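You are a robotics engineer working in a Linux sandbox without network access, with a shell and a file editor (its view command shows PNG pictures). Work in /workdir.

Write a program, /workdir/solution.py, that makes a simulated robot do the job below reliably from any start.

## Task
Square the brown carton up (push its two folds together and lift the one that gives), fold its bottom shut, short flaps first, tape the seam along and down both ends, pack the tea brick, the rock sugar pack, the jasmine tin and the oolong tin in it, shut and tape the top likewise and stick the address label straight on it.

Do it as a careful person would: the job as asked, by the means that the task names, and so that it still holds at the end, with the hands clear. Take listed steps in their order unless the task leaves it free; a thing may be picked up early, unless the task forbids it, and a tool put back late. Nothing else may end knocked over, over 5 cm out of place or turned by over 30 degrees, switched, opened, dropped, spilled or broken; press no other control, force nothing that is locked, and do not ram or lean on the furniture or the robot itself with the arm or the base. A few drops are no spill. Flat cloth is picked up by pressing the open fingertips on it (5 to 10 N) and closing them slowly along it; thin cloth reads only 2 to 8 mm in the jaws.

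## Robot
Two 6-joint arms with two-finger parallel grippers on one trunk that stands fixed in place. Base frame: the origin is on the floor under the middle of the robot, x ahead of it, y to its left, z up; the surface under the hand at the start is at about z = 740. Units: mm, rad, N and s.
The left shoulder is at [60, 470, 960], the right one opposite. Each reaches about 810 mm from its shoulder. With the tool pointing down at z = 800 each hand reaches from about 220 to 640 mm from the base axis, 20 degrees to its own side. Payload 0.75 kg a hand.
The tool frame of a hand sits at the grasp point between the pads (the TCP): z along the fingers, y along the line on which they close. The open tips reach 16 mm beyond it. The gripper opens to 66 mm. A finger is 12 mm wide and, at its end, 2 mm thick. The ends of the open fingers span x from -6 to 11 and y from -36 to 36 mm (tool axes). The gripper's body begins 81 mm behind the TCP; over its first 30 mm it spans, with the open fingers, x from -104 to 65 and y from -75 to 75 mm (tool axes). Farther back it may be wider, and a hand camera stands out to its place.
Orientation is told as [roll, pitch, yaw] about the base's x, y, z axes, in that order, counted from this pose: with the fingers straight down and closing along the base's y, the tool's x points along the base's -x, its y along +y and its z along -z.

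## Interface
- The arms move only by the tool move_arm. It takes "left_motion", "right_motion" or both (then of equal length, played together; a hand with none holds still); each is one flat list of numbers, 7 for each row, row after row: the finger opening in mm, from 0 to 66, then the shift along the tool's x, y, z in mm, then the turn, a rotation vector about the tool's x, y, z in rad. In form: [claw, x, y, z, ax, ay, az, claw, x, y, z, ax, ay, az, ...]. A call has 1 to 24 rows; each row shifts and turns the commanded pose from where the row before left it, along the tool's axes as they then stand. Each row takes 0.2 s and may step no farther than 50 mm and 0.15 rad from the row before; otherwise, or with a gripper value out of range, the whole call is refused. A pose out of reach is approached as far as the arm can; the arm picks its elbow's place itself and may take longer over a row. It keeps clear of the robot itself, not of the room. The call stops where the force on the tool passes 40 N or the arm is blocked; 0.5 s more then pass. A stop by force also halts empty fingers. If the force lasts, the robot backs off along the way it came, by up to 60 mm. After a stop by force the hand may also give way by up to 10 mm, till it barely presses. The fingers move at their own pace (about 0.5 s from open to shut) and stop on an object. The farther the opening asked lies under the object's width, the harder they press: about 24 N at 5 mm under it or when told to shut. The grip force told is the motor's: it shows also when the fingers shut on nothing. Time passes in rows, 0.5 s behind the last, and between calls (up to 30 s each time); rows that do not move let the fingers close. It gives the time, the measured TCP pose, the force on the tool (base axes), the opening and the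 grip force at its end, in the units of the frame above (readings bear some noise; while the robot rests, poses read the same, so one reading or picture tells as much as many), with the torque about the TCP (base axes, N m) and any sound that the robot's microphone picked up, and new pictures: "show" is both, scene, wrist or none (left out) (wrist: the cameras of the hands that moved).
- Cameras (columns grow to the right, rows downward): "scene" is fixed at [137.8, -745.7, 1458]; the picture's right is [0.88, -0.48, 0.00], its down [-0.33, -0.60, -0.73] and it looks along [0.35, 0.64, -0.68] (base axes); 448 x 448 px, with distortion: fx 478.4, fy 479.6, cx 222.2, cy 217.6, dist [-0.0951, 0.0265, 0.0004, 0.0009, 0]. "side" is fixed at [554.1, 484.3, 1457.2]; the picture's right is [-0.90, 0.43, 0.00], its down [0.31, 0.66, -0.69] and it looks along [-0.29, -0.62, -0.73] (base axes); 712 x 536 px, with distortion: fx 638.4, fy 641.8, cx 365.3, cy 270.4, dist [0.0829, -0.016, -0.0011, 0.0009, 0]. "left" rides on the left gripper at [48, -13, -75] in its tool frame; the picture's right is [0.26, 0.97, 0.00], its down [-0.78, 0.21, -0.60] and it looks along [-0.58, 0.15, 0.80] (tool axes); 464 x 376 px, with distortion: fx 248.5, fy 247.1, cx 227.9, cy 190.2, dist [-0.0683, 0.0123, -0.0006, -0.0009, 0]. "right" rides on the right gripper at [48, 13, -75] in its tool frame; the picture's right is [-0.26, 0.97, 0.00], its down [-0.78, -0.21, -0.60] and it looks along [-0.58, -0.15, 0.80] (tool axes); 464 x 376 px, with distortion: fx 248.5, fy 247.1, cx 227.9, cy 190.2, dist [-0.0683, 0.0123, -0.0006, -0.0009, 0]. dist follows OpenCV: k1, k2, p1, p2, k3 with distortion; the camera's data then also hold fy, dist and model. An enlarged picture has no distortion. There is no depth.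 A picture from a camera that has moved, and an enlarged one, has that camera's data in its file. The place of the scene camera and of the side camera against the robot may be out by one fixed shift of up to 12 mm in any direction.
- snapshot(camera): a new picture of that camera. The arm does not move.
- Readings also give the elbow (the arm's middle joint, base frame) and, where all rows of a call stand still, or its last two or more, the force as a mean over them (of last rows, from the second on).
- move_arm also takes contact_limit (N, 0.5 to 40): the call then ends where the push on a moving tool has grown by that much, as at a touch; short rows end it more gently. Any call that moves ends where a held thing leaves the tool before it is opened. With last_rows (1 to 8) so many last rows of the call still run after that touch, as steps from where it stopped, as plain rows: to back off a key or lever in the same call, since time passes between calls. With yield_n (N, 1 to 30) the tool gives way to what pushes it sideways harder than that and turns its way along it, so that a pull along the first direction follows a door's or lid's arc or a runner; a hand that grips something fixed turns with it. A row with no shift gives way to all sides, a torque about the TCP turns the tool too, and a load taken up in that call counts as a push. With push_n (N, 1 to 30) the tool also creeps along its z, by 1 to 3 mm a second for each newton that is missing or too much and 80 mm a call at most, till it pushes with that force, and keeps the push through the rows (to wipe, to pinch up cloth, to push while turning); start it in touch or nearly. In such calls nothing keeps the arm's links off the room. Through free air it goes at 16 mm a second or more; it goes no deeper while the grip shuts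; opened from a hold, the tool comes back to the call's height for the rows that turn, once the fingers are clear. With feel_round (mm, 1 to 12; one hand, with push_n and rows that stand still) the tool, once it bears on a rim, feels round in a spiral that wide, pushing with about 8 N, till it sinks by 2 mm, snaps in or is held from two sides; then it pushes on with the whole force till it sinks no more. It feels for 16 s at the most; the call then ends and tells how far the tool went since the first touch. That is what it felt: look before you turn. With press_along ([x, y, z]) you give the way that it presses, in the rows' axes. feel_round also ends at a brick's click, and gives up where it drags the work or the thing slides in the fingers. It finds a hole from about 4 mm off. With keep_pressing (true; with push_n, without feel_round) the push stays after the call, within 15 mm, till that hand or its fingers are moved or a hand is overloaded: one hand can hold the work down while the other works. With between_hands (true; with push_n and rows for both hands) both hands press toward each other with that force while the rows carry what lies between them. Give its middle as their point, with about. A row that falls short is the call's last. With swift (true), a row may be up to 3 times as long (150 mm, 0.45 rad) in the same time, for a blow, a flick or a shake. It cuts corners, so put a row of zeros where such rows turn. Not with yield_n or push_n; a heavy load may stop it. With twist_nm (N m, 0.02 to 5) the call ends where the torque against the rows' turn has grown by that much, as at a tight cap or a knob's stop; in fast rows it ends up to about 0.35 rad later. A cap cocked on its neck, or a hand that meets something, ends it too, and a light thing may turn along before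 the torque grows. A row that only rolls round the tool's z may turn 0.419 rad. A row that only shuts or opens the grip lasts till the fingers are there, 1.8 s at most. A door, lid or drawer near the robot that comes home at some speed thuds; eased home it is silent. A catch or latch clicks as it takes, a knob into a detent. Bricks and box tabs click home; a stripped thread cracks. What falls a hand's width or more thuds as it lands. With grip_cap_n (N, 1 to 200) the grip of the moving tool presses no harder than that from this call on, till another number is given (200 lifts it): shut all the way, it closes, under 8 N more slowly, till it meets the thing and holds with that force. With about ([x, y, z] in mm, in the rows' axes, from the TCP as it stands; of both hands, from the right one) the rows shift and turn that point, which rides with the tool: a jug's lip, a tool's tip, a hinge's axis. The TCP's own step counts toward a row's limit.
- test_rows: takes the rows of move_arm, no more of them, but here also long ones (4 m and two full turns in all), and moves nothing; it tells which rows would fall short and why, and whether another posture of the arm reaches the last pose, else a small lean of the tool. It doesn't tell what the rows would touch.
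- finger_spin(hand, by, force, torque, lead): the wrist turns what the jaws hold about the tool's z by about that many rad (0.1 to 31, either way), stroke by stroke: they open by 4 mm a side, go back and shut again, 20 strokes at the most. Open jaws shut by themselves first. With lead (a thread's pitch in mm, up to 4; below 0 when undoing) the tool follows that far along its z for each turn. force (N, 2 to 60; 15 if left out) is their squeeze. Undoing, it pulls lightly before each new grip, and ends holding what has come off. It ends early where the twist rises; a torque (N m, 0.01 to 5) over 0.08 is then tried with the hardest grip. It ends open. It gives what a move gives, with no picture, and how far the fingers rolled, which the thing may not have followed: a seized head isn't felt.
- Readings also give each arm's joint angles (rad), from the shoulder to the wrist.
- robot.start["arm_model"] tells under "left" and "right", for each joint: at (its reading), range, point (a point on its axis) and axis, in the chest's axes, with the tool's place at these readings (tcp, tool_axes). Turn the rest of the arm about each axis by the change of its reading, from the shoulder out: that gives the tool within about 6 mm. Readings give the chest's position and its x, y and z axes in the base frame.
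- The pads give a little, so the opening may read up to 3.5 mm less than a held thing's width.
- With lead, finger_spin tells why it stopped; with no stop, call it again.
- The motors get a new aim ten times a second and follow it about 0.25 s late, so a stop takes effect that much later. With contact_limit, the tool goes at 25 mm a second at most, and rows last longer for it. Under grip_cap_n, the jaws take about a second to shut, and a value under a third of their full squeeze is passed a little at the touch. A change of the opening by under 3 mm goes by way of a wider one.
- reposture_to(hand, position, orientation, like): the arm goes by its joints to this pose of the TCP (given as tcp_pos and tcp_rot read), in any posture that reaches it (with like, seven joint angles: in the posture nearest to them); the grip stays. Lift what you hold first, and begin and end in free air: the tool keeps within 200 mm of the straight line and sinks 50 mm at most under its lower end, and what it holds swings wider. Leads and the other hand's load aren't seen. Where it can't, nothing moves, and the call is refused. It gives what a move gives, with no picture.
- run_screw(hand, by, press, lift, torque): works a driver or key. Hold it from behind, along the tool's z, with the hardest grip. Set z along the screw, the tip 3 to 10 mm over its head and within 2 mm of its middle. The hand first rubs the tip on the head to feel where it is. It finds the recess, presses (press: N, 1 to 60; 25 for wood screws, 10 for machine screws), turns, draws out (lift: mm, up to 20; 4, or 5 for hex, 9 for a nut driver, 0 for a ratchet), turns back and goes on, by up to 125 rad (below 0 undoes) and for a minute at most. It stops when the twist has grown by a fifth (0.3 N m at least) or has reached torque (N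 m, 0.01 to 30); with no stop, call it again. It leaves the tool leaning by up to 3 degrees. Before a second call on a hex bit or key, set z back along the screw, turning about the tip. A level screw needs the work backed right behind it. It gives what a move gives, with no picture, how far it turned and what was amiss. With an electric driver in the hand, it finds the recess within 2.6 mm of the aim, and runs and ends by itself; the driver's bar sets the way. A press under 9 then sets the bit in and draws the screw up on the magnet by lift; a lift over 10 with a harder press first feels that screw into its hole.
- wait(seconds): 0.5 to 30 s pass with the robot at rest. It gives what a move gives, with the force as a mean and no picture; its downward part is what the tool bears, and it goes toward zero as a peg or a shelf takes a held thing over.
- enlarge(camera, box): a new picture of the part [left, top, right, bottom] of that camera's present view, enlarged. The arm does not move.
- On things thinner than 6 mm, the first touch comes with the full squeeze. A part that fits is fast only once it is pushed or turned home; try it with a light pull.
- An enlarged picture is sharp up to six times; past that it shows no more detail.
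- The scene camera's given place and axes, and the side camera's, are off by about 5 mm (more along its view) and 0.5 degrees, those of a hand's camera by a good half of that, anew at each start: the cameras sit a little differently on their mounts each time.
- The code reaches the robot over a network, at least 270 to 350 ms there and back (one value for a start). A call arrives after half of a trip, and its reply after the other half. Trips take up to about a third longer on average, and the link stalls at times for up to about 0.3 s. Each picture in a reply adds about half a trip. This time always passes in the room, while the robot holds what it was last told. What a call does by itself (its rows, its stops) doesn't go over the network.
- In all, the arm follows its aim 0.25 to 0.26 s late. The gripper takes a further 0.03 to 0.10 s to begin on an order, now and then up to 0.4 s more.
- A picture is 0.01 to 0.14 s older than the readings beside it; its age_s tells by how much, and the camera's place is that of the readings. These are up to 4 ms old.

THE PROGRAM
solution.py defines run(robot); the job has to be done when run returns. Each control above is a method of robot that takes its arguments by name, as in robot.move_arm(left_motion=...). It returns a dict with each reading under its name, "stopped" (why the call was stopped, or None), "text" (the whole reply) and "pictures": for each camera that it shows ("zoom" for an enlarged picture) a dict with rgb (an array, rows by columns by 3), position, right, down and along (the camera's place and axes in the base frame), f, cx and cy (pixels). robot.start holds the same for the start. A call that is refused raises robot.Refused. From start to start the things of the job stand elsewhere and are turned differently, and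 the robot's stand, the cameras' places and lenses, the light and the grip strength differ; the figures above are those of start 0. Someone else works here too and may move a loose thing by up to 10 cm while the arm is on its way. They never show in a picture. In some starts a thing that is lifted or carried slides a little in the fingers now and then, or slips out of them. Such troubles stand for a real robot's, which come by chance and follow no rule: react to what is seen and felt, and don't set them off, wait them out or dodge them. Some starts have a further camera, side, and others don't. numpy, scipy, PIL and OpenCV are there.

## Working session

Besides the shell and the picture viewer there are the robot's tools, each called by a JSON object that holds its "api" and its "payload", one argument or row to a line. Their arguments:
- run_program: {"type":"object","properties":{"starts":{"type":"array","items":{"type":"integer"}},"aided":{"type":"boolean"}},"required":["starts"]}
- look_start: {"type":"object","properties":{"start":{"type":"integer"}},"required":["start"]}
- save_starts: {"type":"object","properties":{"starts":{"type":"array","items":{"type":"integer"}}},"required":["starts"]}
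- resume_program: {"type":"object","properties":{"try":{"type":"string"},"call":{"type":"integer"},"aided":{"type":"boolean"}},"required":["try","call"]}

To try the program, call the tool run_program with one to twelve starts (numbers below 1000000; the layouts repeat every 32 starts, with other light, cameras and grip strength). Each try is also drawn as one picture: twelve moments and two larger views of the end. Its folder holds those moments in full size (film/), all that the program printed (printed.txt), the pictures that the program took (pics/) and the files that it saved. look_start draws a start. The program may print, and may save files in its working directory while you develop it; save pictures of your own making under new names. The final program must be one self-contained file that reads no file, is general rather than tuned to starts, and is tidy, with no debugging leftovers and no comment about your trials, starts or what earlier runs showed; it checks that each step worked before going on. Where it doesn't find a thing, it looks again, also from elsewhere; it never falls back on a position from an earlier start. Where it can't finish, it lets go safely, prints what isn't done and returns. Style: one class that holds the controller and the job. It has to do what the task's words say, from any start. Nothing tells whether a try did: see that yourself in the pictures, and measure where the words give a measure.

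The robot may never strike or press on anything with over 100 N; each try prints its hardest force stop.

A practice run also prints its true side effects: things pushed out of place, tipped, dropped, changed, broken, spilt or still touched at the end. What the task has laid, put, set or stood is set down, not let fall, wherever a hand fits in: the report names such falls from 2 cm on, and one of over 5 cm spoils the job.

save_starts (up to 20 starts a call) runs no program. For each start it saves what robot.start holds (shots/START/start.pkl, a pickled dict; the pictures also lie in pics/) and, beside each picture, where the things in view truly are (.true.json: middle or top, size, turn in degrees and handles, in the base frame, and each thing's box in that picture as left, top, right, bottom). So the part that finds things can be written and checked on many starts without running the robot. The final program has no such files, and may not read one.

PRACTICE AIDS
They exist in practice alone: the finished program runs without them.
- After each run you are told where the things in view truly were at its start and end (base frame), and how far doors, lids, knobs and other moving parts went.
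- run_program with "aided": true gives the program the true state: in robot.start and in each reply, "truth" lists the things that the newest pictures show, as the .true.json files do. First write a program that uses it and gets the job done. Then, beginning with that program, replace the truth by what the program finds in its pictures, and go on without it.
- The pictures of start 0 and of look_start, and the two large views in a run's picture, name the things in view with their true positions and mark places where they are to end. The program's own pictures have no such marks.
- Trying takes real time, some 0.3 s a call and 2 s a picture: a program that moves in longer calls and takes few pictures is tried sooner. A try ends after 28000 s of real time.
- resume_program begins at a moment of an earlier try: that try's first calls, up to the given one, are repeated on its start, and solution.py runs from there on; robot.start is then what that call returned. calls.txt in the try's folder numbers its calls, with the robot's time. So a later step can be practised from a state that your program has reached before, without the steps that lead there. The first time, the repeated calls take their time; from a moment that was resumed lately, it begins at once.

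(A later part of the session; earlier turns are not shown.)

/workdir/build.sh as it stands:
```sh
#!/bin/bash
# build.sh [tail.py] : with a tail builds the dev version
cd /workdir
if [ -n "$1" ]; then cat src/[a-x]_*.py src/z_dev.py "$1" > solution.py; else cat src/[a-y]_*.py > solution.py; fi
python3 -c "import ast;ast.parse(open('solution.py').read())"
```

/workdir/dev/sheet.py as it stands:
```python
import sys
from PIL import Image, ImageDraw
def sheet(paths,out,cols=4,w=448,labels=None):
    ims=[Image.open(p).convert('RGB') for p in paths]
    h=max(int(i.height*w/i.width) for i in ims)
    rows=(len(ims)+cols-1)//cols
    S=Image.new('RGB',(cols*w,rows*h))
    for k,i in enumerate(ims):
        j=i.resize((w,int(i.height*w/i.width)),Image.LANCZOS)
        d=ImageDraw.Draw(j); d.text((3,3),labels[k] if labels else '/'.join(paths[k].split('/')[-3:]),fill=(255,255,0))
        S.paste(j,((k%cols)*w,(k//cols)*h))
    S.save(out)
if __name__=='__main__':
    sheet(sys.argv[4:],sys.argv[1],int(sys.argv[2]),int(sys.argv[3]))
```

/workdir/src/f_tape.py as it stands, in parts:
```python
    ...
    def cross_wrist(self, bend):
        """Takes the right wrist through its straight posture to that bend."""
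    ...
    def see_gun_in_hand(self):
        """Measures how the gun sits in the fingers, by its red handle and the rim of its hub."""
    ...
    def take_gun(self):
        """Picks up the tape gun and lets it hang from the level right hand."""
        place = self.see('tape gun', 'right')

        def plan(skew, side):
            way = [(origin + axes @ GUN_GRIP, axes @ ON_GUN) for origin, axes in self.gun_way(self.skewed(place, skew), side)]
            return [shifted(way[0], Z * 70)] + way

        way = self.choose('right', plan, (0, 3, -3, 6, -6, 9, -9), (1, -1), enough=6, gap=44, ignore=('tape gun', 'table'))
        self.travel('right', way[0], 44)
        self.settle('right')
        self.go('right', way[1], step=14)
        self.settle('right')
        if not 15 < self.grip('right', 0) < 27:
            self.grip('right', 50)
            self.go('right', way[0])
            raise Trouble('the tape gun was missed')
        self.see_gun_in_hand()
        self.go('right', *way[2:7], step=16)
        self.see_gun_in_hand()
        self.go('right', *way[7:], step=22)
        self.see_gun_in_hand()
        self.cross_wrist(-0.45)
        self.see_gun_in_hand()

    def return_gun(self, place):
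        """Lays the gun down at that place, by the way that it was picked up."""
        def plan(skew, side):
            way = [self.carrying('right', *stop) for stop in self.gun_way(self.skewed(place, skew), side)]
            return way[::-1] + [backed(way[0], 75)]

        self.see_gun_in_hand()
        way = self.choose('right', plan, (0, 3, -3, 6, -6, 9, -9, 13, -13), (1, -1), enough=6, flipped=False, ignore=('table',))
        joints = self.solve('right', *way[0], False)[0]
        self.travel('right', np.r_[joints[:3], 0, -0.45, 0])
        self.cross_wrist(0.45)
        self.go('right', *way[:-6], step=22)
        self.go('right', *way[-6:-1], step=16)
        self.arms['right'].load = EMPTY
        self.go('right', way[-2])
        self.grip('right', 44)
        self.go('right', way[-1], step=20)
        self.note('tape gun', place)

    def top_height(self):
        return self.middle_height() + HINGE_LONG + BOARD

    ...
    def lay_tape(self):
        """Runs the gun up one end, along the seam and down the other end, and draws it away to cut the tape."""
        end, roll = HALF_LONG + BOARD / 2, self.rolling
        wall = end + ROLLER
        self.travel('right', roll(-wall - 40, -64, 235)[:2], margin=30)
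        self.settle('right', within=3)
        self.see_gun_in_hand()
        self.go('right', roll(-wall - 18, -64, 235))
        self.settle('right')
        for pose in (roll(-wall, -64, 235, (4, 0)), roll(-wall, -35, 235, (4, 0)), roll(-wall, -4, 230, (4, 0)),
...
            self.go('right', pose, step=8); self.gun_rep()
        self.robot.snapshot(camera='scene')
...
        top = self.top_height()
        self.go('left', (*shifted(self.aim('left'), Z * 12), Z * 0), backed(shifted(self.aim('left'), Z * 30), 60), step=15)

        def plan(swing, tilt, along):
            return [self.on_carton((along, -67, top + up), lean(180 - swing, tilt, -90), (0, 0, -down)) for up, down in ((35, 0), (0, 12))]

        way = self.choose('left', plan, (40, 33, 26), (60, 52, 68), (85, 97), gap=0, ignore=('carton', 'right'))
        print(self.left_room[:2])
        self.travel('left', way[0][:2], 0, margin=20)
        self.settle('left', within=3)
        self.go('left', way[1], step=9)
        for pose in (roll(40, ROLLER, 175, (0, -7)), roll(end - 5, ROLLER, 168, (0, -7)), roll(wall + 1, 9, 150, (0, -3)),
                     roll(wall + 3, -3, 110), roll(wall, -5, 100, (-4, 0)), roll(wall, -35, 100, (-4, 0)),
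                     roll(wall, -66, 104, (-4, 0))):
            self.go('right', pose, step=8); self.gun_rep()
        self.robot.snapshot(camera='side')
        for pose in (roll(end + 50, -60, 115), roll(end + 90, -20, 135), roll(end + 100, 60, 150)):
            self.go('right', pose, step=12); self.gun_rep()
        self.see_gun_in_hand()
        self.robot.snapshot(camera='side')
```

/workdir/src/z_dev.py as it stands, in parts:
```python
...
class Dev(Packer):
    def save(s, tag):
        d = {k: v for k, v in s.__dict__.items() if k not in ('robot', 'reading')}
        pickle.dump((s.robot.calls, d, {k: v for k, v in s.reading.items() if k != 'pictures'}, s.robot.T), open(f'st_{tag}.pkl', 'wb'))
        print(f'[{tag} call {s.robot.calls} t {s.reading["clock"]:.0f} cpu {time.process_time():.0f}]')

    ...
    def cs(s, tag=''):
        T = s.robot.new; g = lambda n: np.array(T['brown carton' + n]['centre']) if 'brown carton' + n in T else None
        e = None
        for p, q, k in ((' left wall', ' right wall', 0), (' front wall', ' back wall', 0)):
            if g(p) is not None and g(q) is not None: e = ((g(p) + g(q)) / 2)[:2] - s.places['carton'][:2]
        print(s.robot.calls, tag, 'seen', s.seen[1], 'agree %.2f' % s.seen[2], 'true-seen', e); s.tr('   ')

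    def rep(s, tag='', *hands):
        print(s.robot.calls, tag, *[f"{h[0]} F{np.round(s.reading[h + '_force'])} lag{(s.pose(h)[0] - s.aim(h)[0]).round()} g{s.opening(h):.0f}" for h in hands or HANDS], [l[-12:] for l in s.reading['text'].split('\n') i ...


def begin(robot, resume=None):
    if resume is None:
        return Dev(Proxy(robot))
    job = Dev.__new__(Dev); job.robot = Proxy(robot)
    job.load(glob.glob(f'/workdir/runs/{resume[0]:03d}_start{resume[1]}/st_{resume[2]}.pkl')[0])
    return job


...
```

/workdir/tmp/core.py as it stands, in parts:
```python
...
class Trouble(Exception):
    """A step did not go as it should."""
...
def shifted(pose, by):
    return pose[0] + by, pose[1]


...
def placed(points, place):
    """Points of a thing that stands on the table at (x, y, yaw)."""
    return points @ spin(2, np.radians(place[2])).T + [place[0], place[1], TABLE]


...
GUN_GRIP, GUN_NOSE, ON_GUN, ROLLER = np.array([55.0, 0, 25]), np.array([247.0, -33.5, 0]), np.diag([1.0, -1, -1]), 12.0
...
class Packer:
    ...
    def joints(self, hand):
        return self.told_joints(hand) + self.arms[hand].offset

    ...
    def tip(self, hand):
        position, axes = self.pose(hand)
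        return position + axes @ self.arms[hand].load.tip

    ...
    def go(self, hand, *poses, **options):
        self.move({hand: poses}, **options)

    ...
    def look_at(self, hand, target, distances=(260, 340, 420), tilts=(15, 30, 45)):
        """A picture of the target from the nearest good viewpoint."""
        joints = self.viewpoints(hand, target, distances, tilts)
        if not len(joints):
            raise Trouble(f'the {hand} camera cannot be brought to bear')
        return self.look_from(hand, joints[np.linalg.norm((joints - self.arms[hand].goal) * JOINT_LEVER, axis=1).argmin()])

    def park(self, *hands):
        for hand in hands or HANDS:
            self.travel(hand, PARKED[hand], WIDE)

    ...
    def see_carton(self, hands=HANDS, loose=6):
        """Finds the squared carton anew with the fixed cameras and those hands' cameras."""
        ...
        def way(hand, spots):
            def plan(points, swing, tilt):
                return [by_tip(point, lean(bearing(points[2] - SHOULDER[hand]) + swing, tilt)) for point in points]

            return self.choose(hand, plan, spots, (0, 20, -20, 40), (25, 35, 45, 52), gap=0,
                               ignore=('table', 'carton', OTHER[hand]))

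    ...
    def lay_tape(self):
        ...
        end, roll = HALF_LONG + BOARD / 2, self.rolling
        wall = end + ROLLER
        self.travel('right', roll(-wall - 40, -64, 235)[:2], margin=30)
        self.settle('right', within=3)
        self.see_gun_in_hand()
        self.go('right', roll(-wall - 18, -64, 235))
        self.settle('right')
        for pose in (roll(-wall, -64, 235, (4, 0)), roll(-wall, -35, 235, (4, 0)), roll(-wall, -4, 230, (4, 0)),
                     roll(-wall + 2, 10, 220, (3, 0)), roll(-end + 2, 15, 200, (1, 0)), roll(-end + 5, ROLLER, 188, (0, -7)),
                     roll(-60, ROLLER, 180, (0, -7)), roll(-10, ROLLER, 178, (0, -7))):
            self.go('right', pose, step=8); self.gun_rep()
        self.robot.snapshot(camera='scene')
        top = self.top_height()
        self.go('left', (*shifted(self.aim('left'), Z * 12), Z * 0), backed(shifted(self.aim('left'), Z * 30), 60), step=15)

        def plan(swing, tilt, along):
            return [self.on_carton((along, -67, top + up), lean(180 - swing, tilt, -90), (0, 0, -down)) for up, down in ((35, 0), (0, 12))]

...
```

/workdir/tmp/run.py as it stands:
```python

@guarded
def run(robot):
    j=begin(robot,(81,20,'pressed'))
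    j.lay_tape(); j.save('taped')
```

View /workdir/tmp/o.png

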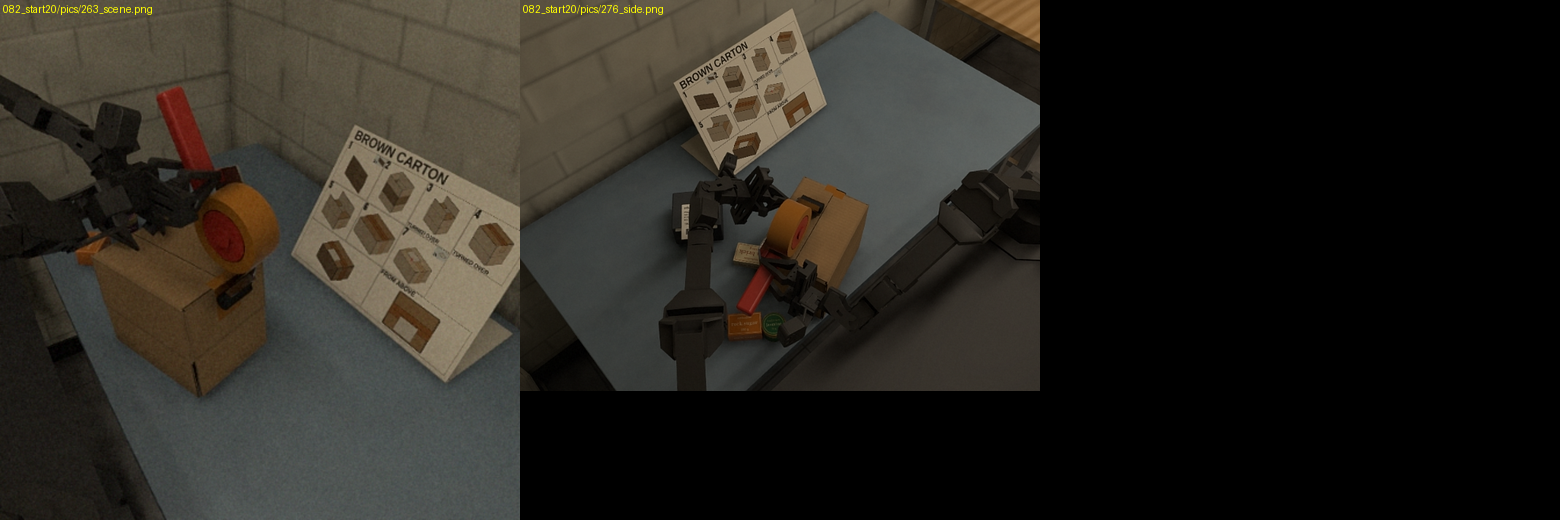

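```bash
cd /workdir; python3 - <<'E'
p='src/f_tape.py'; s=open(p).read()
s=s.replace("""roll(-wall + 2, 10, 220, (3, 0)), roll(-end + 2, 15, 200, (1, 0)), roll(-end + 5, ROLLER, 188, (0, -7)),
                     roll(-60, ROLLER, 180, (0, -7)), roll(-10, ROLLER, 178, (0, -7))):""","""roll(-wall + 2, 9, 222, (3.5, 0)), roll(-end + 4, ROLLER, 205, (2.5, -1)), roll(-end + 13, ROLLER, 190, (1, -6)),
                     roll(-80, ROLLER, 182, (0, -7)), roll(-45, ROLLER, 180, (0, -7)), roll(-10, ROLLER, 178, (0, -7))):""")
s=s.replace("""        self.robot.snapshot(camera='scene')
""","""        self.robot.snapshot(camera='scene')
        if np.linalg.norm(self.tip('right') - placed((-10, 0, self.top_height() + ROLLER), self.places['carton'])) > 22:
            raise Trouble('the roller is caught')
""")
open(p,'w').write(s)
E
./build.sh tmp/run.py
```

```text
(no output)
```

{"api": "resume_program", "payload": {
  "try": "081_start20",
  "call": 202,
  "aided": true
}}

```text
start 20: the program ran to its end; ended at 510 s after 33 calls; force stops 0; side effects: parcel back bottom is still touched; parcel gun is still touched; picture: runs/083_start20/film.png
truly, at the start (base frame, mm): tea brick middle [459.0, 28.0, 753.0], turned 38.0 degrees; brown carton inside top [494.0, -162.0, 823.0], turned -119.0 degrees; rock sugar pack middle [338.0, 165.0, 758.0], turned -128.0 degrees; jasmine tin middle [342.0, -2.0, 760.0], turned -118.0 degrees; oolong tin middle [432.0, 221.0, 760.0], turned 81.0 degrees; address label middle [606.0, 90.0, 815.0], turned -127.0 degrees; brown carton back bottom flap middle [376.0, -279.0, 751.0], turned to 0.0 degrees (shut 90.0, open 0.0); brown carton front bottom flap middle [453.0, -140.0, 742.0], turned to 0.0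 degrees (shut 90.0, open 0.0); brown carton left bottom flap middle [471.0, -115.0, 748.0], turned to 0.0 degrees (shut 90.0, open 0.0); brown carton right bottom flap middle [364.0, -308.0, 745.0], turned to -0.0 degrees (shut 90.0, open 0.0); brown carton back wall middle [456.0, -324.0, 751.0], turned to 178.0 degrees (shut 90.0, open 0.0); brown carton left wall middle [548.0, -157.0, 748.0], turned to 2.0 degrees (shut 90.0, open 0.0); brown carton right wall middle [441.0, -350.0, 745.0], turned to 2.0 degrees (shut 90.0, open 0.0); brown carton back top flap middle [535.0, -368.0, 751.0], turned to 0.0 degrees (shut 90.0, open 0.0); brown carton front top flap middle [613.0, -228.0, 742.0], turned to 0.0 degrees (shut 90.0, open 0.0); brown carton left top flap middle [624.0, -200.0, 748.0], turned to 0.0 degrees (shut 90.0, open 0.0)
truly, at the end (base frame, mm): brown carton middle [324.0, -201.0, 871.0], turned -74.0 degrees; tea brick middle [459.0, 28.0, 753.0], turned 38.0 degrees; brown carton inside top [403.0, -178.0, 916.0], turned -74.0 degrees; rock sugar pack middle [338.0, 165.0, 758.0], turned -128.0 degrees; jasmine tin middle [342.0, -2.0, 760.0], turned -118.0 degrees; oolong tin middle [432.0, 221.0, 760.0], turned 81.0 degrees; address label middle [606.0, 90.0, 815.0], turned -127.0 degrees; red tape gun middle [333.0, 54.0, 1126.0], turned -68.0 degrees; brown carton left bottom flap middle [382.0, -111.0, 918.0], turned to 90.0 degrees (shut 90.0, open 0.0); brown carton left wall middle [371.0, -71.0, 871.0], turned to 89.6 degrees (shut 90.0, open 0.0); brown carton back bottom flap middle [442.0, -168.0, 922.0], turned to 90.2 degrees (shut 90.0, open 0.0); brown carton back wall middle [481.0, -156.0, 871.0], turned to 90.4 degrees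 (shut 90.0, open 0.0); brown carton front bottom flap middle [363.0, -190.0, 922.0], turned to 90.2 degrees (shut 90.0, open 0.0); brown carton left top flap middle [371.0, -72.0, 784.0], turned to 0.0 degrees (shut 90.0, open 0.0); brown carton right bottom flap middle [423.0, -247.0, 918.0], turned to 90.0 degrees (shut 90.0, open 0.0); brown carton right wall middle [434.0, -286.0, 871.0], turned to 89.6 degrees (shut 90.0, open 0.0)
truly, parts that move: brown carton back bottom flap turns from 90 (shut) to 0 (open) degrees: 0 at the start, 0 to 90.3 on the way, 90.2 at the end; brown carton front bottom flap turns from 90 (shut) to 0 (open) degrees: 0 at the start, 0 to 90.3 on the way, 90.2 at the end; brown carton left bottom flap turns from 90 (shut) to 0 (open) degrees: 0 at the start, 0 to 90 on the way, 90 at the end; brown carton right bottom flap turns from 90 (shut) to 0 (open) degrees: -0 at the start, -0 to 90 on the way, 90 at the end; brown carton back wall turns from 90 (shut) to 0 (open) degrees: 178 at the start, 90.4 to 178 on the way, 90.4 at the end; brown carton left wall turns from 90 (shut) to 0 (open) degrees: 2 at the start, 2 to 89.6 on the way, 89.6 at the end; brown carton right wall turns from 90 (shut) to 0 (open) degrees: 2 at the start, 2 to 89.6 on the way, 89.6 at the end; brown carton back top flap turns from 90 (shut) to 0 (open) degrees: 0 at the start, 0 to 0 on the way, 0 at the end
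eld handle', array([5.9, 0.2, 0.7]), 'centre', array([9.5, 0.7, 0.5]), 'tilt', 92, 91)
209 aim [-125.   -0.  -64.] at [-125.   -1.  -62.] F [-7. -3. -8.] handle err [-1. -6.  0.] phi 235  box -1 -4 -1
210 aim [-125.   -0.  -35.] at [-124.    1.  -35.] F [-7. -2. -9.] handle err [-1. -6.  1.] phi 234 ['heard: rip'] box -1 -4 -1
211 aim [-125.   -0.   -4.] at [-123.    2.   -3.] F [-5.  1. -9.] handle err [-1. -6.  0.] phi 230 ['heard: rip'] box -1 -4 -1
212 aim [-123.   -0.    9.] at [-110.    3.   13.] F [-1.  0. -8.] handle err [-0. -7.  0.] phi 223  box -1 -4 -1
213 aim [-109.   -0.   12.] at [-99.   4.  13.] F [-1.  0. -6.] handle err [ 0. -6.  0.] phi 205  box -1 -4 -1
214 aim [-100.   -0.   12.] at [-99.   4.  11.] F [-1. -1. -2.] handle err [-1. -7.  0.] phi 190 ['heard: rip'] box -1 -4 -1
215 aim [-80.  -0.  12.] at [-86.   2.  11.] F [-3.  3.  3.] handle err [-0. -8.  0.] phi 181 ['heard: rip'] box -1 -4 -1
216 aim [-45.  -0.  12.] at [-51.   2.  11.] F [-4.  2.  3.] handle err [-0. -8.  0.] phi 179 ['heard: rip'] box -1 -4 -1
217 aim [-10.   0.  12.] at [-18.   2.  11.] F [-4.  3.  3.] handle err [ 0. -8.  0.] phi 177 ['heard: rip'] box -1 -4 -1
(np.float64(20.377121936369804), [40, 60, 97])
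223 aim [40. -0. 12.] at [33.  2. 12.] F [-3.  2.  3.] handle err [ 1. -7. -1.] phi 174 ['heard: rip'] box -1 -4 -1
224 aim [108.   0.  12.] at [100.   2.  11.] F [-5.  2.  2.] handle err [ 0. -7.  1.] phi 167 ['rd: rip, rip'] box -1 -4 -1
225 aim [126.   0.   9.] at [122.   6.   4.] F [-5.  2. -4.] handle err [ 1. -7. -1.] phi 150  box -1 -4 -1
226 aim [128.  -0.  -3.] at [125.   3.  -0.] F [-8.  3. -3.] handle err [ 1. -7. -1.] phi 109  box -1 -4 -1
227 aim [125.   0.  -5.] at [116.  -3.   7.] F [-6.  3. -2.] handle err [ 1. -6. -1.] phi 98  box -1 -4 -1
228 aim [125.  -0. -35.] at [121.  -6.  -9.] F [ 5. -0.  4.] handle err [ 2. -7. -4.] phi 92  box -2 -4 -1
229 aim [125.  -0. -66.] at [128.  -2. -30.] F [10.  1.  7.] handle err [  0.  -4. -14.] phi 87  box -2 -5 -1
231 aim [163.   0. -60.] at [162.   3. -55.] F [-0.  1. -7.] handle err [-6. -4.  2.] phi 119  box -2 -5 -1
232 aim [203.   0. -20.] at [203.   3. -18.] F [ 4. -2. -6.] handle err [-6. -3. -0.] phi 140 ['heard: snap'] box -2 -5 -1
233 aim [213.  -0.  60.] at [212.   3.  61.] F [ 2. -0. -6.] handle err [-6. -4. -2.] phi 155  box -2 -5 -1
   in hand [6.3 3.1 4.7 6.1] 0.74 ('true-held handle', array([-8.4,  0.3,  1.8]), 'centre', array([6.4, 3.9, 2.4]), 'tilt', 92, 83)
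[taped call 235 t 509 cpu 2]
```

```bash
cd /workdir; d=$(ls -d runs/* | tail -1); cat $d/printed.txt | head -12; python3 dev/sheet.py tmp/o.png 3 520 $(ls $d/pics/*s[ci]*e.png | sort -V | tail -3)
```

```text
   in hand [-0.6 -1.8 -2.5  0.1] 0.9 ('true-held handle', array([5.9, 0.2, 0.7]), 'centre', array([9.5, 0.7, 0.5]), 'tilt', 92, 91)
209 aim [-125.   -0.  -64.] at [-125.   -1.  -62.] F [-7. -3. -8.] handle err [-1. -6.  0.] phi 235  box -1 -4 -1
210 aim [-125.   -0.  -35.] at [-124.    1.  -35.] F [-7. -2. -9.] handle err [-1. -6.  1.] phi 234 ['heard: rip'] box -1 -4 -1
211 aim [-125.   -0.   -4.] at [-123.    2.   -3.] F [-5.  1. -9.] handle err [-1. -6.  0.] phi 230 ['heard: rip'] box -1 -4 -1
212 aim [-123.   -0.    9.] at [-110.    3.   13.] F [-1.  0. -8.] handle err [-0. -7.  0.] phi 223  box -1 -4 -1
213 aim [-109.   -0.   12.] at [-99.   4.  13.] F [-1.  0. -6.] handle err [ 0. -6.  0.] phi 205  box -1 -4 -1
214 aim [-100.   -0.   12.] at [-99.   4.  11.] F [-1. -1. -2.] handle err [-1. -7.  0.] phi 190 ['heard: rip'] box -1 -4 -1
215 aim [-80.  -0.  12.] at [-86.   2.  11.] F [-3.  3.  3.] handle err [-0. -8.  0.] phi 181 ['heard: rip'] box -1 -4 -1
216 aim [-45.  -0.  12.] at [-51.   2.  11.] F [-4.  2.  3.] handle err [-0. -8.  0.] phi 179 ['heard: rip'] box -1 -4 -1
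217 aim [-10.   0.  12.] at [-18.   2.  11.] F [-4.  3.  3.] handle err [ 0. -8.  0.] phi 177 ['heard: rip'] box -1 -4 -1
(np.float64(20.377121936369804), [40, 60, 97])
223 aim [40. -0. 12.] at [33.  2. 12.] F [-3.  2.  3.] handle err [ 1. -7. -1.] phi 174 ['heard: rip'] box -1 -4 -1
```

View /workdir/tmp/o.png

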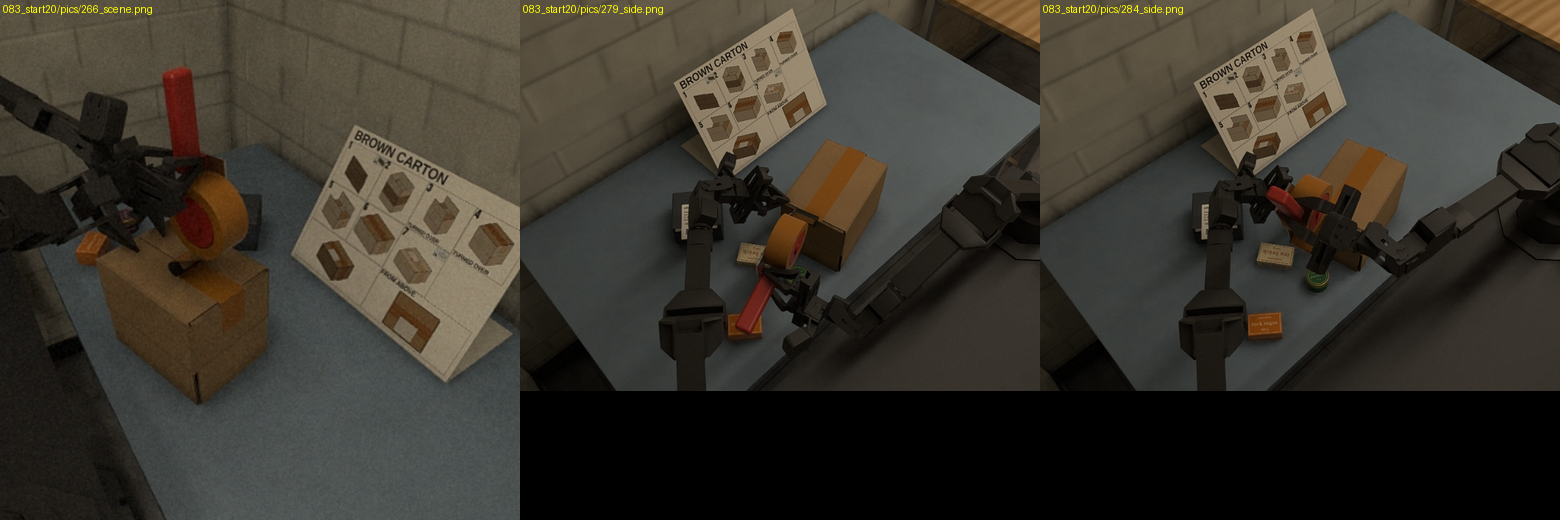

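```bash
cd /workdir; python3 - <<'E'
p='src/f_tape.py'; s=open(p).read()
s=s.replace("""roll(wall + 3, -3, 110), roll(wall, -5, 100, (-4, 0)), roll(wall, -35, 100, (-4, 0)),
                     roll(wall, -66, 104, (-4, 0))):""","""roll(wall + 6, -3, 115), roll(wall + 5, -20, 100), roll(wall, -21, 100, (-4, 0)), roll(wall, -45, 100, (-4, 0)),
                     roll(wall, -70, 102, (-4, 0))):""")
s=s.replace("""        self.see_gun_in_hand()
        self.robot.snapshot(camera='side')
""","""        self.go('left', (*shifted(way[1], Z * 20), Z * 0), step=10)
        self.go('right', roll(end + 60, 90, 175))
        self.see_gun_in_hand()
""")
open(p,'w').write(s)
E
cat > tmp/run.py <<'E'

@guarded
def run(robot):
    j=begin(robot,(81,20,'pressed'))
    j.lay_tape(); j.save('taped')
    j.park('left'); j.return_gun(j.gun_home); print(j.gun_home, j.robot.T['red tape gun']); j.park('right'); j.save('returned')
    j.see_carton(); j.cs(); V=j.seen[0]
    P=j.places['carton']
    for h,s in (('left',1),('right',-1)):
        V.append(j.look_at(h,placed((s*113,0,j.top_height()-20),P),(260,340),(45,55)))
    pickle.dump(V,open('views.pkl','wb'))
E
./build.sh tmp/run.py
```

```text
(no output)
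```

{"api": "resume_program", "payload": {
  "try": "081_start20",
  "call": 202,
  "aided": true
}}

```text
start 20: the program ran to its end; ended at 527 s after 38 calls; force stops 0; side effects: none; picture: runs/084_start20/film.png
truly, at the start (base frame, mm): tea brick middle [459.0, 28.0, 753.0], turned 38.0 degrees; brown carton inside top [494.0, -162.0, 823.0], turned -119.0 degrees; rock sugar pack middle [338.0, 165.0, 758.0], turned -128.0 degrees; jasmine tin middle [342.0, -2.0, 760.0], turned -118.0 degrees; oolong tin middle [432.0, 221.0, 760.0], turned 81.0 degrees; address label middle [606.0, 90.0, 815.0], turned -127.0 degrees; brown carton back bottom flap middle [376.0, -279.0, 751.0], turned to 0.0 degrees (shut 90.0, open 0.0); brown carton front bottom flap middle [453.0, -140.0, 742.0], turned to 0.0 degrees (shut 90.0, open 0.0); brown carton left bottom flap middle [471.0, -115.0, 748.0], turned to 0.0 degrees (shut 90.0, open 0.0); brown carton right bottom flap middle [364.0, -308.0, 745.0], turned to -0.0 degrees (shut 90.0, open 0.0); brown carton back wall middle [456.0, -324.0, 751.0], turned to 178.0 degrees (shut 90.0, open 0.0); brown carton left wall middle [548.0, -157.0, 748.0], turned to 2.0 degrees (shut 90.0, open 0.0); brown carton right wall middle [441.0, -350.0, 745.0], turned to 2.0 degrees (shut 90.0, open 0.0); brown carton back top flap middle [535.0, -368.0, 751.0], turned to 0.0 degrees (shut 90.0, open 0.0); brown carton front top flap middle [613.0, -228.0, 742.0], turned to 0.0 degrees (shut 90.0, open 0.0); brown carton left top flap middle [624.0, -200.0, 748.0], turned to 0.0 degrees (shut 90.0, open 0.0)
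truly, at the end (base frame, mm): brown carton middle [327.0, -205.0, 871.0], turned -72.0 degrees; tea brick middle [459.0, 28.0, 753.0], turned 38.0 degrees; brown carton inside top [405.0, -180.0, 916.0], turned -72.0 degrees; rock sugar pack middle [338.0, 165.0, 758.0], turned -128.0 degrees; jasmine tin middle [342.0, -2.0, 760.0], turned -118.0 degrees; oolong tin middle [432.0, 221.0, 760.0], turned 81.0 degrees; address label middle [606.0, 90.0, 815.0], turned -127.0 degrees; red tape gun middle [600.0, -812.0, 767.0], turned 169.0 degrees; brown carton left bottom flap middle [383.0, -113.0, 918.0], turned to 89.9 degrees (shut 90.0, open 0.0); brown carton left wall middle [371.0, -74.0, 871.0], turned to 89.6 degrees (shut 90.0, open 0.0); brown carton back bottom flap middle [444.0, -168.0, 922.0], turned to 90.2 degrees (shut 90.0, open 0.0); brown carton front bottom flap middle [365.0, -192.0, 922.0], turned to 90.2 degrees (shut 90.0, open 0.0); brown carton left top flap middle [371.0, -74.0, 784.0], turned to 0.0 degrees (shut 90.0, open 0.0); brown carton back wall middle [483.0, -156.0, 871.0], turned to 90.4 degrees (shut 90.0, open 0.0); brown carton right wall middle [439.0, -287.0, 871.0], turned to 89.6 degrees (shut 90.0, open 0.0)
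truly, parts that move: brown carton back bottom flap turns from 90 (shut) to 0 (open) degrees: 0 at the start, 0 to 90.3 on the way, 90.2 at the end; brown carton front bottom flap turns from 90 (shut) to 0 (open) degrees: 0 at the start, 0 to 90.3 on the way, 90.2 at the end; brown carton left bottom flap turns from 90 (shut) to 0 (open) degrees: 0 at the start, 0 to 90 on the way, 89.9 at the end; brown carton right bottom flap turns from 90 (shut) to 0 (open) degrees: -0 at the start, -0 to 90 on the way, 89.9 at the end; brown carton back wall turns from 90 (shut) to 0 (open) degrees: 178 at the start, 90.4 to 178 on the way, 90.4 at the end; brown carton left wall turns from 90 (shut) to 0 (open) degrees: 2 at the start, 2 to 89.6 on the way, 89.6 at the end; brown carton right wall turns from 90 (shut) to 0 (open) degrees: 2 at the start, 2 to 89.6 on the way, 89.6 at the end; brown carton back top flap turns from 90 (shut) to 0 (open) degrees: 0 at the start, 0 to 0 on the way, 0 at the end
11.] F [-3.  2.  5.] handle err [-0. -6.  0.] phi 179 ['heard: rip'] box -1 -4 -1
215 aim [-10.  -0.  12.] at [-21.  -2.  11.] F [-4.  3.  4.] handle err [-1. -6.  0.] phi 177 ['heard: rip'] box -1 -4 -1
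(np.float64(20.377121936369804), [40, 60, 97])
220 aim [40.  0. 12.] at [28. -2. 11.] F [-5.  2.  4.] handle err [-1. -7. -1.] phi 174 ['heard: rip'] box -1 -4 -1
221 aim [108.  -0.  12.] at [95. -3. 12.] F [-4.  2.  4.] handle err [-0. -6. -0.] phi 168 ['rd: rip, rip'] box -1 -4 -1
222 aim [126.   0.   9.] at [120.   2.   3.] F [-5.  3. -4.] handle err [ 1. -6. -1.] phi 150  box -1 -5 -1
223 aim [131.   0.  -3.] at [123.   1.   0.] F [-7.  2. -3.] handle err [-0. -6. -0.] phi 115  box -1 -5 -1
224 aim [130.  -0. -20.] at [124.  -2. -14.] F [-7.  4. -3.] handle err [ 0. -6. -0.] phi 100  box -1 -5 -1
225 aim [125.  -0. -21.] at [120.  -2. -11.] F [14. -4. -7.] handle err [-0. -6. -1.] phi 98 ['heard: rip'] box -4 -7 0
226 aim [125.   0. -45.] at [120.  -2. -38.] F [ 0.  3. -1.] handle err [-0. -6. -1.] phi 98 ['heard: rip'] box -3 -7 1
227 aim [125.   0. -70.] at [119.  -3. -62.] F [ 4.  1. -2.] handle err [ 0. -5. -1.] phi 101  box -3 -7 1
229 aim [163.  -0. -60.] at [155.  -0. -58.] F [ 1. -1. -6.] handle err [ 0. -6.  0.] phi 115  box -4 -7 1
230 aim [203.   0. -20.] at [198.   2. -21.] F [ 3. -1. -7.] handle err [-2. -7.  0.] phi 136  box -4 -7 1
231 aim [213.   0.  60.] at [206.  -0.  60.] F [ 1. -1. -7.] handle err [-0. -6.  1.] phi 151 ['heard: snap'] box -4 -7 1
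   in hand [ 1.1 -2.6  0.   1.2] 0.79 ('true-held handle', array([ 3.6,  2.9, -0.5]), 'centre', array([9.7, 3. , 0.4]), 'tilt', 91, 87)
[taped call 234 t 511 cpu 2]
   in hand [ 0.3 -3.1  0.   1.4] 0.75 ('true-held handle', array([ 4.5,  2. , -0.5]), 'centre', array([10.6,  2.9,  0.4]), 'tilt', 91, 87)
.gun_home, j.robot.T['red tape gun']); j.park('right'); j.save('returned')
                    ~~~~~~~~~~~~^^^^^^^^^^^^
  File "solution.py", line 1383, in return_gun
    self.go('right', *way[:-6], step=22)
    ~~~~~~~^^^^^^^^^^^^^^^^^^^^^^^^^^^^^
  File "solution.py", line 696, in go
    self.move({hand: poses}, **options)
    ~~~~~~~~~^^^^^^^^^^^^^^^^^^^^^^^^^^
  File "solution.py", line 693, in move
    self.play(tracks, **options)
    ~~~~~~~~~^^^^^^^^^^^^^^^^^^^
  File "solution.py", line 666, in play
    raise Trouble(f'the arm stopped: {stop}')
<run_path>.Trouble: the arm stopped: stopped in row 8 (right hand): the held thing left the tool; the commanded pose is now the measured one
```

```bash
cd /workdir; d=$(ls -d runs/* | tail -1); python3 dev/sheet.py tmp/o.png 3 460 $(ls $d/pics/*.png | sort -V | tail -6)
```

```text
(no output)
```

View /workdir/tmp/o.png

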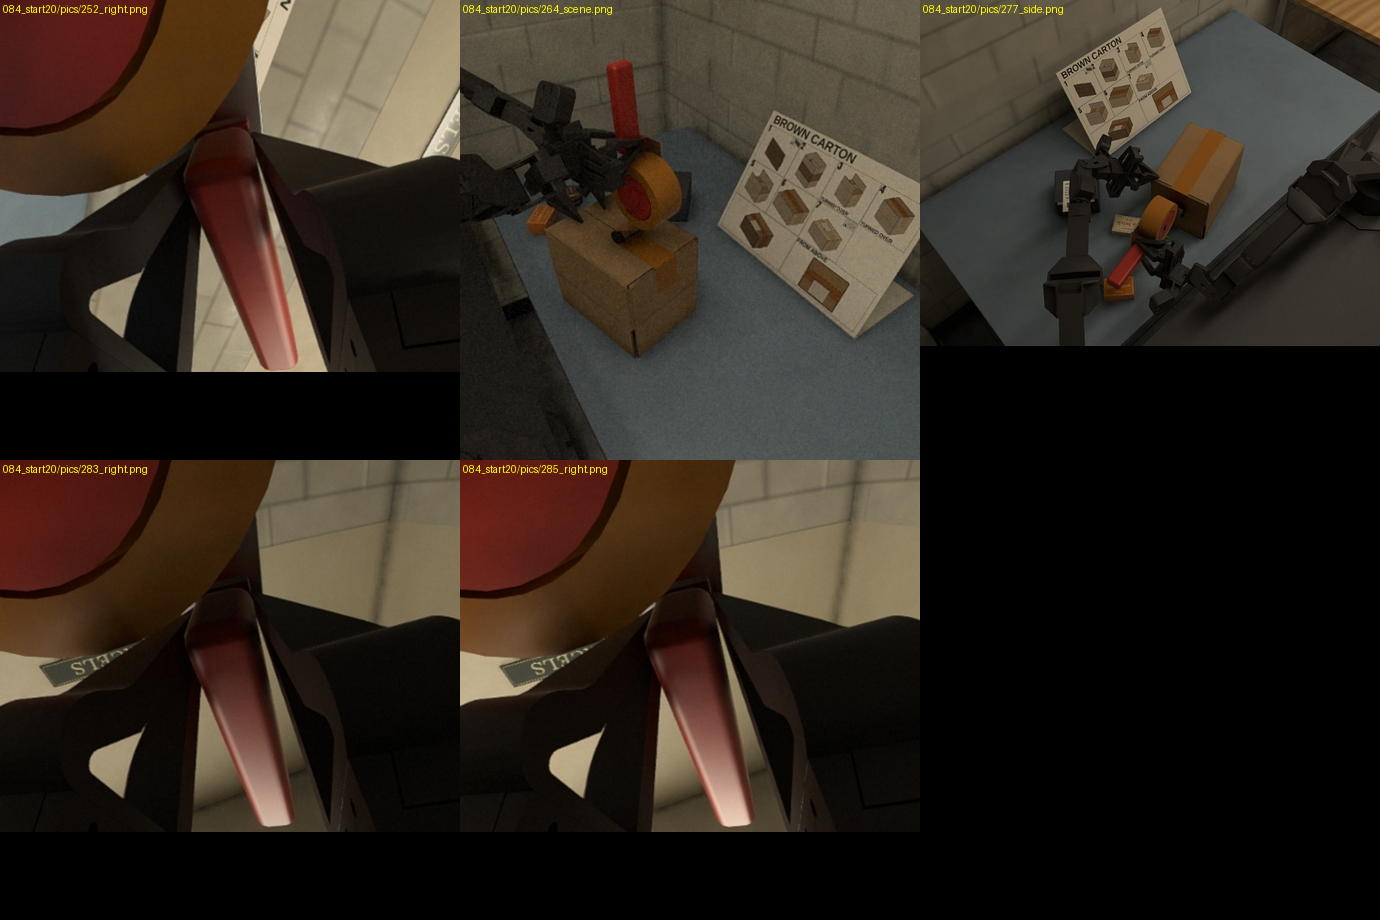

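```bash
cd /workdir; d=runs/084_start20; tail -6 $d/calls.txt | cut -c1-700; ls $d; python3 dev/sheet.py tmp/o.png 3 500 $(ls $d/film/*.png | tail -3)
```

```text
235 515.6 s move_arm
236 515.9 s snapshot
237 521.4 s move_arm
238 522.4 s move_arm
239 524.6 s move_arm
240 526.8 s move_arm
calls.txt
film
film.png
pics
printed.txt
solution.py
st_taped.pkl
```

View /workdir/tmp/o.png

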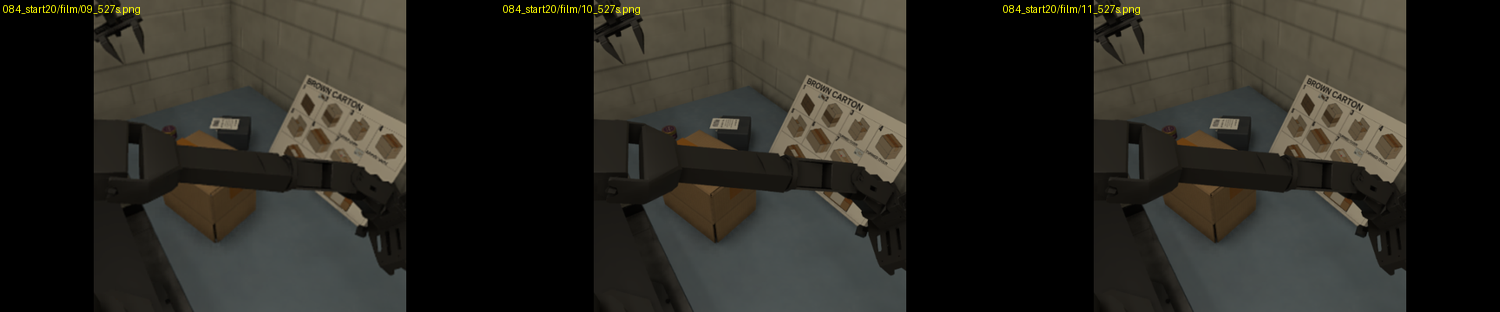

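```bash
cd /workdir; python3 - <<'E'
p='src/f_tape.py'; s=open(p).read()
s=s.replace("""        self.cross_wrist(0.45)
        self.go('right', *way[:-6], step=22)
""","""        self.see_gun_in_hand()
        self.cross_wrist(0.45)
        self.see_gun_in_hand()
        for pose in way[:-6]:
            self.go('right', pose, step=22); self.see_gun_in_hand(); self.rep('', 'right'); print(self.reading['right_grasp_force'], self.joints('right'))
""")
open(p,'w').write(s)
E
cat > tmp/run.py <<'E'

@guarded
def run(robot):
    j=begin(robot,(84,20,'taped'))
    j.park('left'); j.return_gun(j.gun_home); print(j.gun_home, j.robot.T['red tape gun']); j.park('right'); j.save('returned')
    j.see_carton(); j.cs(); V=j.seen[0]
    P=j.places['carton']
    for h,s in (('left',1),('right',-1)):
        V.append(j.look_at(h,placed((s*113,0,j.top_height()-20),P),(260,340),(45,55)))
    pickle.dump(V,open('views.pkl','wb'))
E
./build.sh tmp/run.py
```

```text
(no output)
```

{"api": "resume_program", "payload": {
  "try": "084_start20",
  "call": 234,
  "aided": true
}}

```text
start 20: the program ran to its end; ended at 571 s after 43 calls; force stops 0; side effects: none; picture: runs/085_start20/film.png
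truly, at the start (base frame, mm): tea brick middle [459.0, 28.0, 753.0], turned 38.0 degrees; brown carton inside top [494.0, -162.0, 823.0], turned -119.0 degrees; rock sugar pack middle [338.0, 165.0, 758.0], turned -128.0 degrees; jasmine tin middle [342.0, -2.0, 760.0], turned -118.0 degrees; oolong tin middle [432.0, 221.0, 760.0], turned 81.0 degrees; address label middle [606.0, 90.0, 815.0], turned -127.0 degrees; brown carton back bottom flap middle [376.0, -279.0, 751.0], turned to 0.0 degrees (shut 90.0, open 0.0); brown carton front bottom flap middle [453.0, -140.0, 742.0], turned to 0.0 degrees (shut 90.0, open 0.0); brown carton left bottom flap middle [471.0, -115.0, 748.0], turned to 0.0 degrees (shut 90.0, open 0.0); brown carton right bottom flap middle [364.0, -308.0, 745.0], turned to -0.0 degrees (shut 90.0, open 0.0); brown carton back wall middle [456.0, -324.0, 751.0], turned to 178.0 degrees (shut 90.0, open 0.0); brown carton left wall middle [548.0, -157.0, 748.0], turned to 2.0 degrees (shut 90.0, open 0.0); brown carton right wall middle [441.0, -350.0, 745.0], turned to 2.0 degrees (shut 90.0, open 0.0); brown carton back top flap middle [535.0, -368.0, 751.0], turned to 0.0 degrees (shut 90.0, open 0.0); brown carton front top flap middle [613.0, -228.0, 742.0], turned to 0.0 degrees (shut 90.0, open 0.0); brown carton left top flap middle [624.0, -200.0, 748.0], turned to 0.0 degrees (shut 90.0, open 0.0)
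truly, at the end (base frame, mm): brown carton middle [327.0, -205.0, 871.0], turned -72.0 degrees; tea brick middle [459.0, 28.0, 753.0], turned 38.0 degrees; brown carton inside top [405.0, -180.0, 916.0], turned -72.0 degrees; rock sugar pack middle [338.0, 165.0, 758.0], turned -128.0 degrees; jasmine tin middle [342.0, -2.0, 760.0], turned -118.0 degrees; oolong tin middle [432.0, 221.0, 760.0], turned 81.0 degrees; address label middle [606.0, 90.0, 815.0], turned -127.0 degrees; brown carton right bottom flap middle [426.0, -248.0, 918.0], turned to 89.9 degrees (shut 90.0, open 0.0); brown carton left wall middle [371.0, -74.0, 871.0], turned to 89.6 degrees (shut 90.0, open 0.0); brown carton left bottom flap middle [383.0, -113.0, 918.0], turned to 89.9 degrees (shut 90.0, open 0.0); brown carton right wall middle [439.0, -287.0, 871.0], turned to 89.6 degrees (shut 90.0, open 0.0); brown carton front bottom flap middle [365.0, -192.0, 922.0], turned to 90.2 degrees (shut 90.0, open 0.0); brown carton back bottom flap middle [444.0, -168.0, 922.0], turned to 90.2 degrees (shut 90.0, open 0.0); brown carton left top flap middle [371.0, -74.0, 784.0], turned to 0.0 degrees (shut 90.0, open 0.0); brown carton right top flap middle [438.0, -287.0, 784.0], turned to -0.0 degrees (shut 90.0, open 0.0); brown carton back wall middle [483.0, -156.0, 871.0], turned to 90.4 degrees (shut 90.0, open 0.0)
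truly, parts that move: brown carton back bottom flap turns from 90 (shut) to 0 (open) degrees: 0 at the start, 0 to 90.3 on the way, 90.2 at the end; brown carton front bottom flap turns from 90 (shut) to 0 (open) degrees: 0 at the start, 0 to 90.3 on the way, 90.2 at the end; brown carton left bottom flap turns from 90 (shut) to 0 (open) degrees: 0 at the start, 0 to 90 on the way, 89.9 at the end; brown carton right bottom flap turns from 90 (shut) to 0 (open) degrees: -0 at the start, -0 to 90 on the way, 89.9 at the end; brown carton back wall turns from 90 (shut) to 0 (open) degrees: 178 at the start, 90.4 to 178 on the way, 90.4 at the end; brown carton left wall turns from 90 (shut) to 0 (open) degrees: 2 at the start, 2 to 89.6 on the way, 89.6 at the end; brown carton right wall turns from 90 (shut) to 0 (open) degrees: 2 at the start, 2 to 89.6 on the way, 89.6 at the end; brown carton back top flap turns from 90 (shut) to 0 (open) degrees: 0 at the start, 0 to 0 on the way, 0 at the end
, 1.6, 1.2]), 'centre', array([11.2, -2.7, -2.6]), 'tilt', 51, 47)
245  r F[ 7. -3. -4.] lag[ 4.  0. -0.] g22 
27.8 [-0.3  0.3  1.6 -0.3  0.5  0.4]
   in hand [ 1.4 -3.4 -2.8  0.8] 0.75 ('true-held handle', array([6.9, 0.6, 1.8]), 'centre', array([ 8.6, -3.8, -1.5]), 'tilt', 51, 47)
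247  r F[ 7. -2. -5.] lag[ 4.  1. -0.] g22 
27.9 [-0.3  0.3  1.6 -0.6  0.6  0.9]
   in hand [ 1.  -0.6 -2.5  0.1] 0.77 ('true-held handle', array([5.2, 3.1, 3.4]), 'centre', array([ 7.9, -2.3, -0.1]), 'tilt', 51, 47)
249  r F[ 6. -3. -5.] lag[ 3. -0.  0.] g22 
27.9 [-0.3  0.3  1.7 -0.8  0.7  1.2]
   in hand [ 1.4 -2.8 -1.8  0.5] 0.73 ('true-held handle', array([5.2, 0.2, 3.3]), 'centre', array([ 5.8, -5.5, -1.1]), 'tilt', 51, 46)
251  r F[ 4. -1. -5.] lag[ 3.  1. -2.] g22 
27.5 [-0.2  0.3  1.7 -0.8  0.9  1.4]
   in hand [ 0.9 -2.8 -2.   1.1] 0.76 ('true-held handle', array([6.2, 0.6, 2.5]), 'centre', array([ 4.6, -4.4, -1.6]), 'tilt', 51, 46)
253  r F[-6.  1. -5.] lag[ 3.  2. -0.] g22 
28.3 [-0.2  0.3  1.7 -0.8  1.1  1.7]
   in hand [-0.1 -1.2 -3.2  0.9] 0.86 ('true-held handle', array([6.1, 2. , 2.5]), 'centre', array([ 4.1, -1.7, -0.9]), 'tilt', 50, 47)
255  r F[-5.  0. -5.] lag[4. 2. 1.] g22 
27.7 [-0.2  0.3  1.7 -0.8  1.3  1.8]
   in hand [ 0.9 -2.4 -1.3  1.4] 0.73 ('true-held handle', array([6.6, 1.3, 2.7]), 'centre', array([ 0.7, -3.5, -2.8]), 'tilt', 50, 45)
257  r F[-6.  1. -4.] lag[5. 1. 1.] g22 
27.9 [-0.2  0.3  1.7 -0.7  1.5  2.1]
   in hand [ 1.1 -3.8 -0.7  2.3] 0.56 ('true-held handle', array([7.7, 0.5, 2.5]), 'centre', array([-0.3, -2.1, -3.4]), 'tilt', 50, 45)
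259  r F[-5.  1. -4.] lag[ 5.  1. -1.] g22 
27.7 [-0.2  0.4  1.6 -0.6  1.6  2.3]
   in hand [ 0.2 -1.4 -3.4 -0.1] 0.5 ('true-held handle', array([6.3, 1.6, 2.5]), 'centre', array([ 3.9, -0.3, -0.6]), 'tilt', 51, 48)
261  r F[-5.  0. -4.] lag[ 4.  1. -0.] g22 
27.9 [-0.1  0.4  1.6 -0.5  1.7  2.5]
   in hand [-0.6 -0.2 -3.4  0.2] 0.55 ('true-held handle', array([5.9, 1.9, 1.7]), 'centre', array([ 3.9,  1.3, -1.3]), 'tilt', 49, 47)
263  r F[-3. -0.  1.] lag[6. 0. 3.] g22 
27.6 [-0.1  0.5  1.6 -0.3  1.7  2.7]
[ 415.2 -586.9  348.5] {'name': 'red tape gun', 'centre': [519.0, -584.0, 769.0], 'size': [307.0, 125.0, 58.0], 'yaw': -7.0, 'tilt': 0, 'foot_top_z': [740.0, 798.0], 'handles': [[424.0, -589.0, 769.0]]}
[returned call 269 t 562 cpu 4]
275  seen [ 401.  -179.7  107.7    0.5   88.9   93.2   88.2   88.1] agree 0.71 true-seen [ 4.  -0.8]
        off(a,y,yaw) -1 -3 0 z 871 tilt 90 BB=90 FB=90 LB=90 LW=90 RB=90
```

```bash
cd /workdir; d=$(ls -d runs/* | tail -1); head -20 $d/printed.txt
```

```text
   in hand [ 0.1 -2.3 -0.5  1.2] 0.77 ('true-held handle', array([ 4.3,  1.7, -0.7]), 'centre', array([9.5, 2.7, 0.2]), 'tilt', 91, 87)
   in hand [ 0.4 -1.4 -1.   0.9] 0.63 ('true-held handle', array([5.2, 2.5, 0.7]), 'centre', array([ 8.9, -0.1,  1.7]), 'tilt', 100, 98)
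   in hand [ 1.3 -2.1 -2.1  0.8] 0.91 ('true-held handle', array([ 7.8,  2. , -0.1]), 'centre', array([10. ,  0.3, -1.8]), 'tilt', 50, 48)
   in hand [-0.  -1.7 -3.1  0.5] 0.9 ('true-held handle', array([6.9, 1.9, 1.1]), 'centre', array([ 9.5,  0.8, -0.2]), 'tilt', 49, 47)
243  r F[ 0.  1. -2.] lag[ 0. -2. -2.] g22 
27.8 [-0.3  0.3  1.6  0.1  0.5 -0.2]
   in hand [ 0.9 -3.9 -2.2  0.8] 0.84 ('true-held handle', array([6.7, 1.6, 1.2]), 'centre', array([11.2, -2.7, -2.6]), 'tilt', 51, 47)
245  r F[ 7. -3. -4.] lag[ 4.  0. -0.] g22 
27.8 [-0.3  0.3  1.6 -0.3  0.5  0.4]
   in hand [ 1.4 -3.4 -2.8  0.8] 0.75 ('true-held handle', array([6.9, 0.6, 1.8]), 'centre', array([ 8.6, -3.8, -1.5]), 'tilt', 51, 47)
247  r F[ 7. -2. -5.] lag[ 4.  1. -0.] g22 
27.9 [-0.3  0.3  1.6 -0.6  0.6  0.9]
   in hand [ 1.  -0.6 -2.5  0.1] 0.77 ('true-held handle', array([5.2, 3.1, 3.4]), 'centre', array([ 7.9, -2.3, -0.1]), 'tilt', 51, 47)
249  r F[ 6. -3. -5.] lag[ 3. -0.  0.] g22 
27.9 [-0.3  0.3  1.7 -0.8  0.7  1.2]
   in hand [ 1.4 -2.8 -1.8  0.5] 0.73 ('true-held handle', array([5.2, 0.2, 3.3]), 'centre', array([ 5.8, -5.5, -1.1]), 'tilt', 51, 46)
251  r F[ 4. -1. -5.] lag[ 3.  1. -2.] g22 
27.5 [-0.2  0.3  1.7 -0.8  0.9  1.4]
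   in hand [ 0.9 -2.8 -2.   1.1] 0.76 ('true-held handle', array([6.2, 0.6, 2.5]), 'centre', array([ 4.6, -4.4, -1.6]), 'tilt', 51, 46)
253  r F[-6.  1. -5.] lag[ 3.  2. -0.] g22 
```

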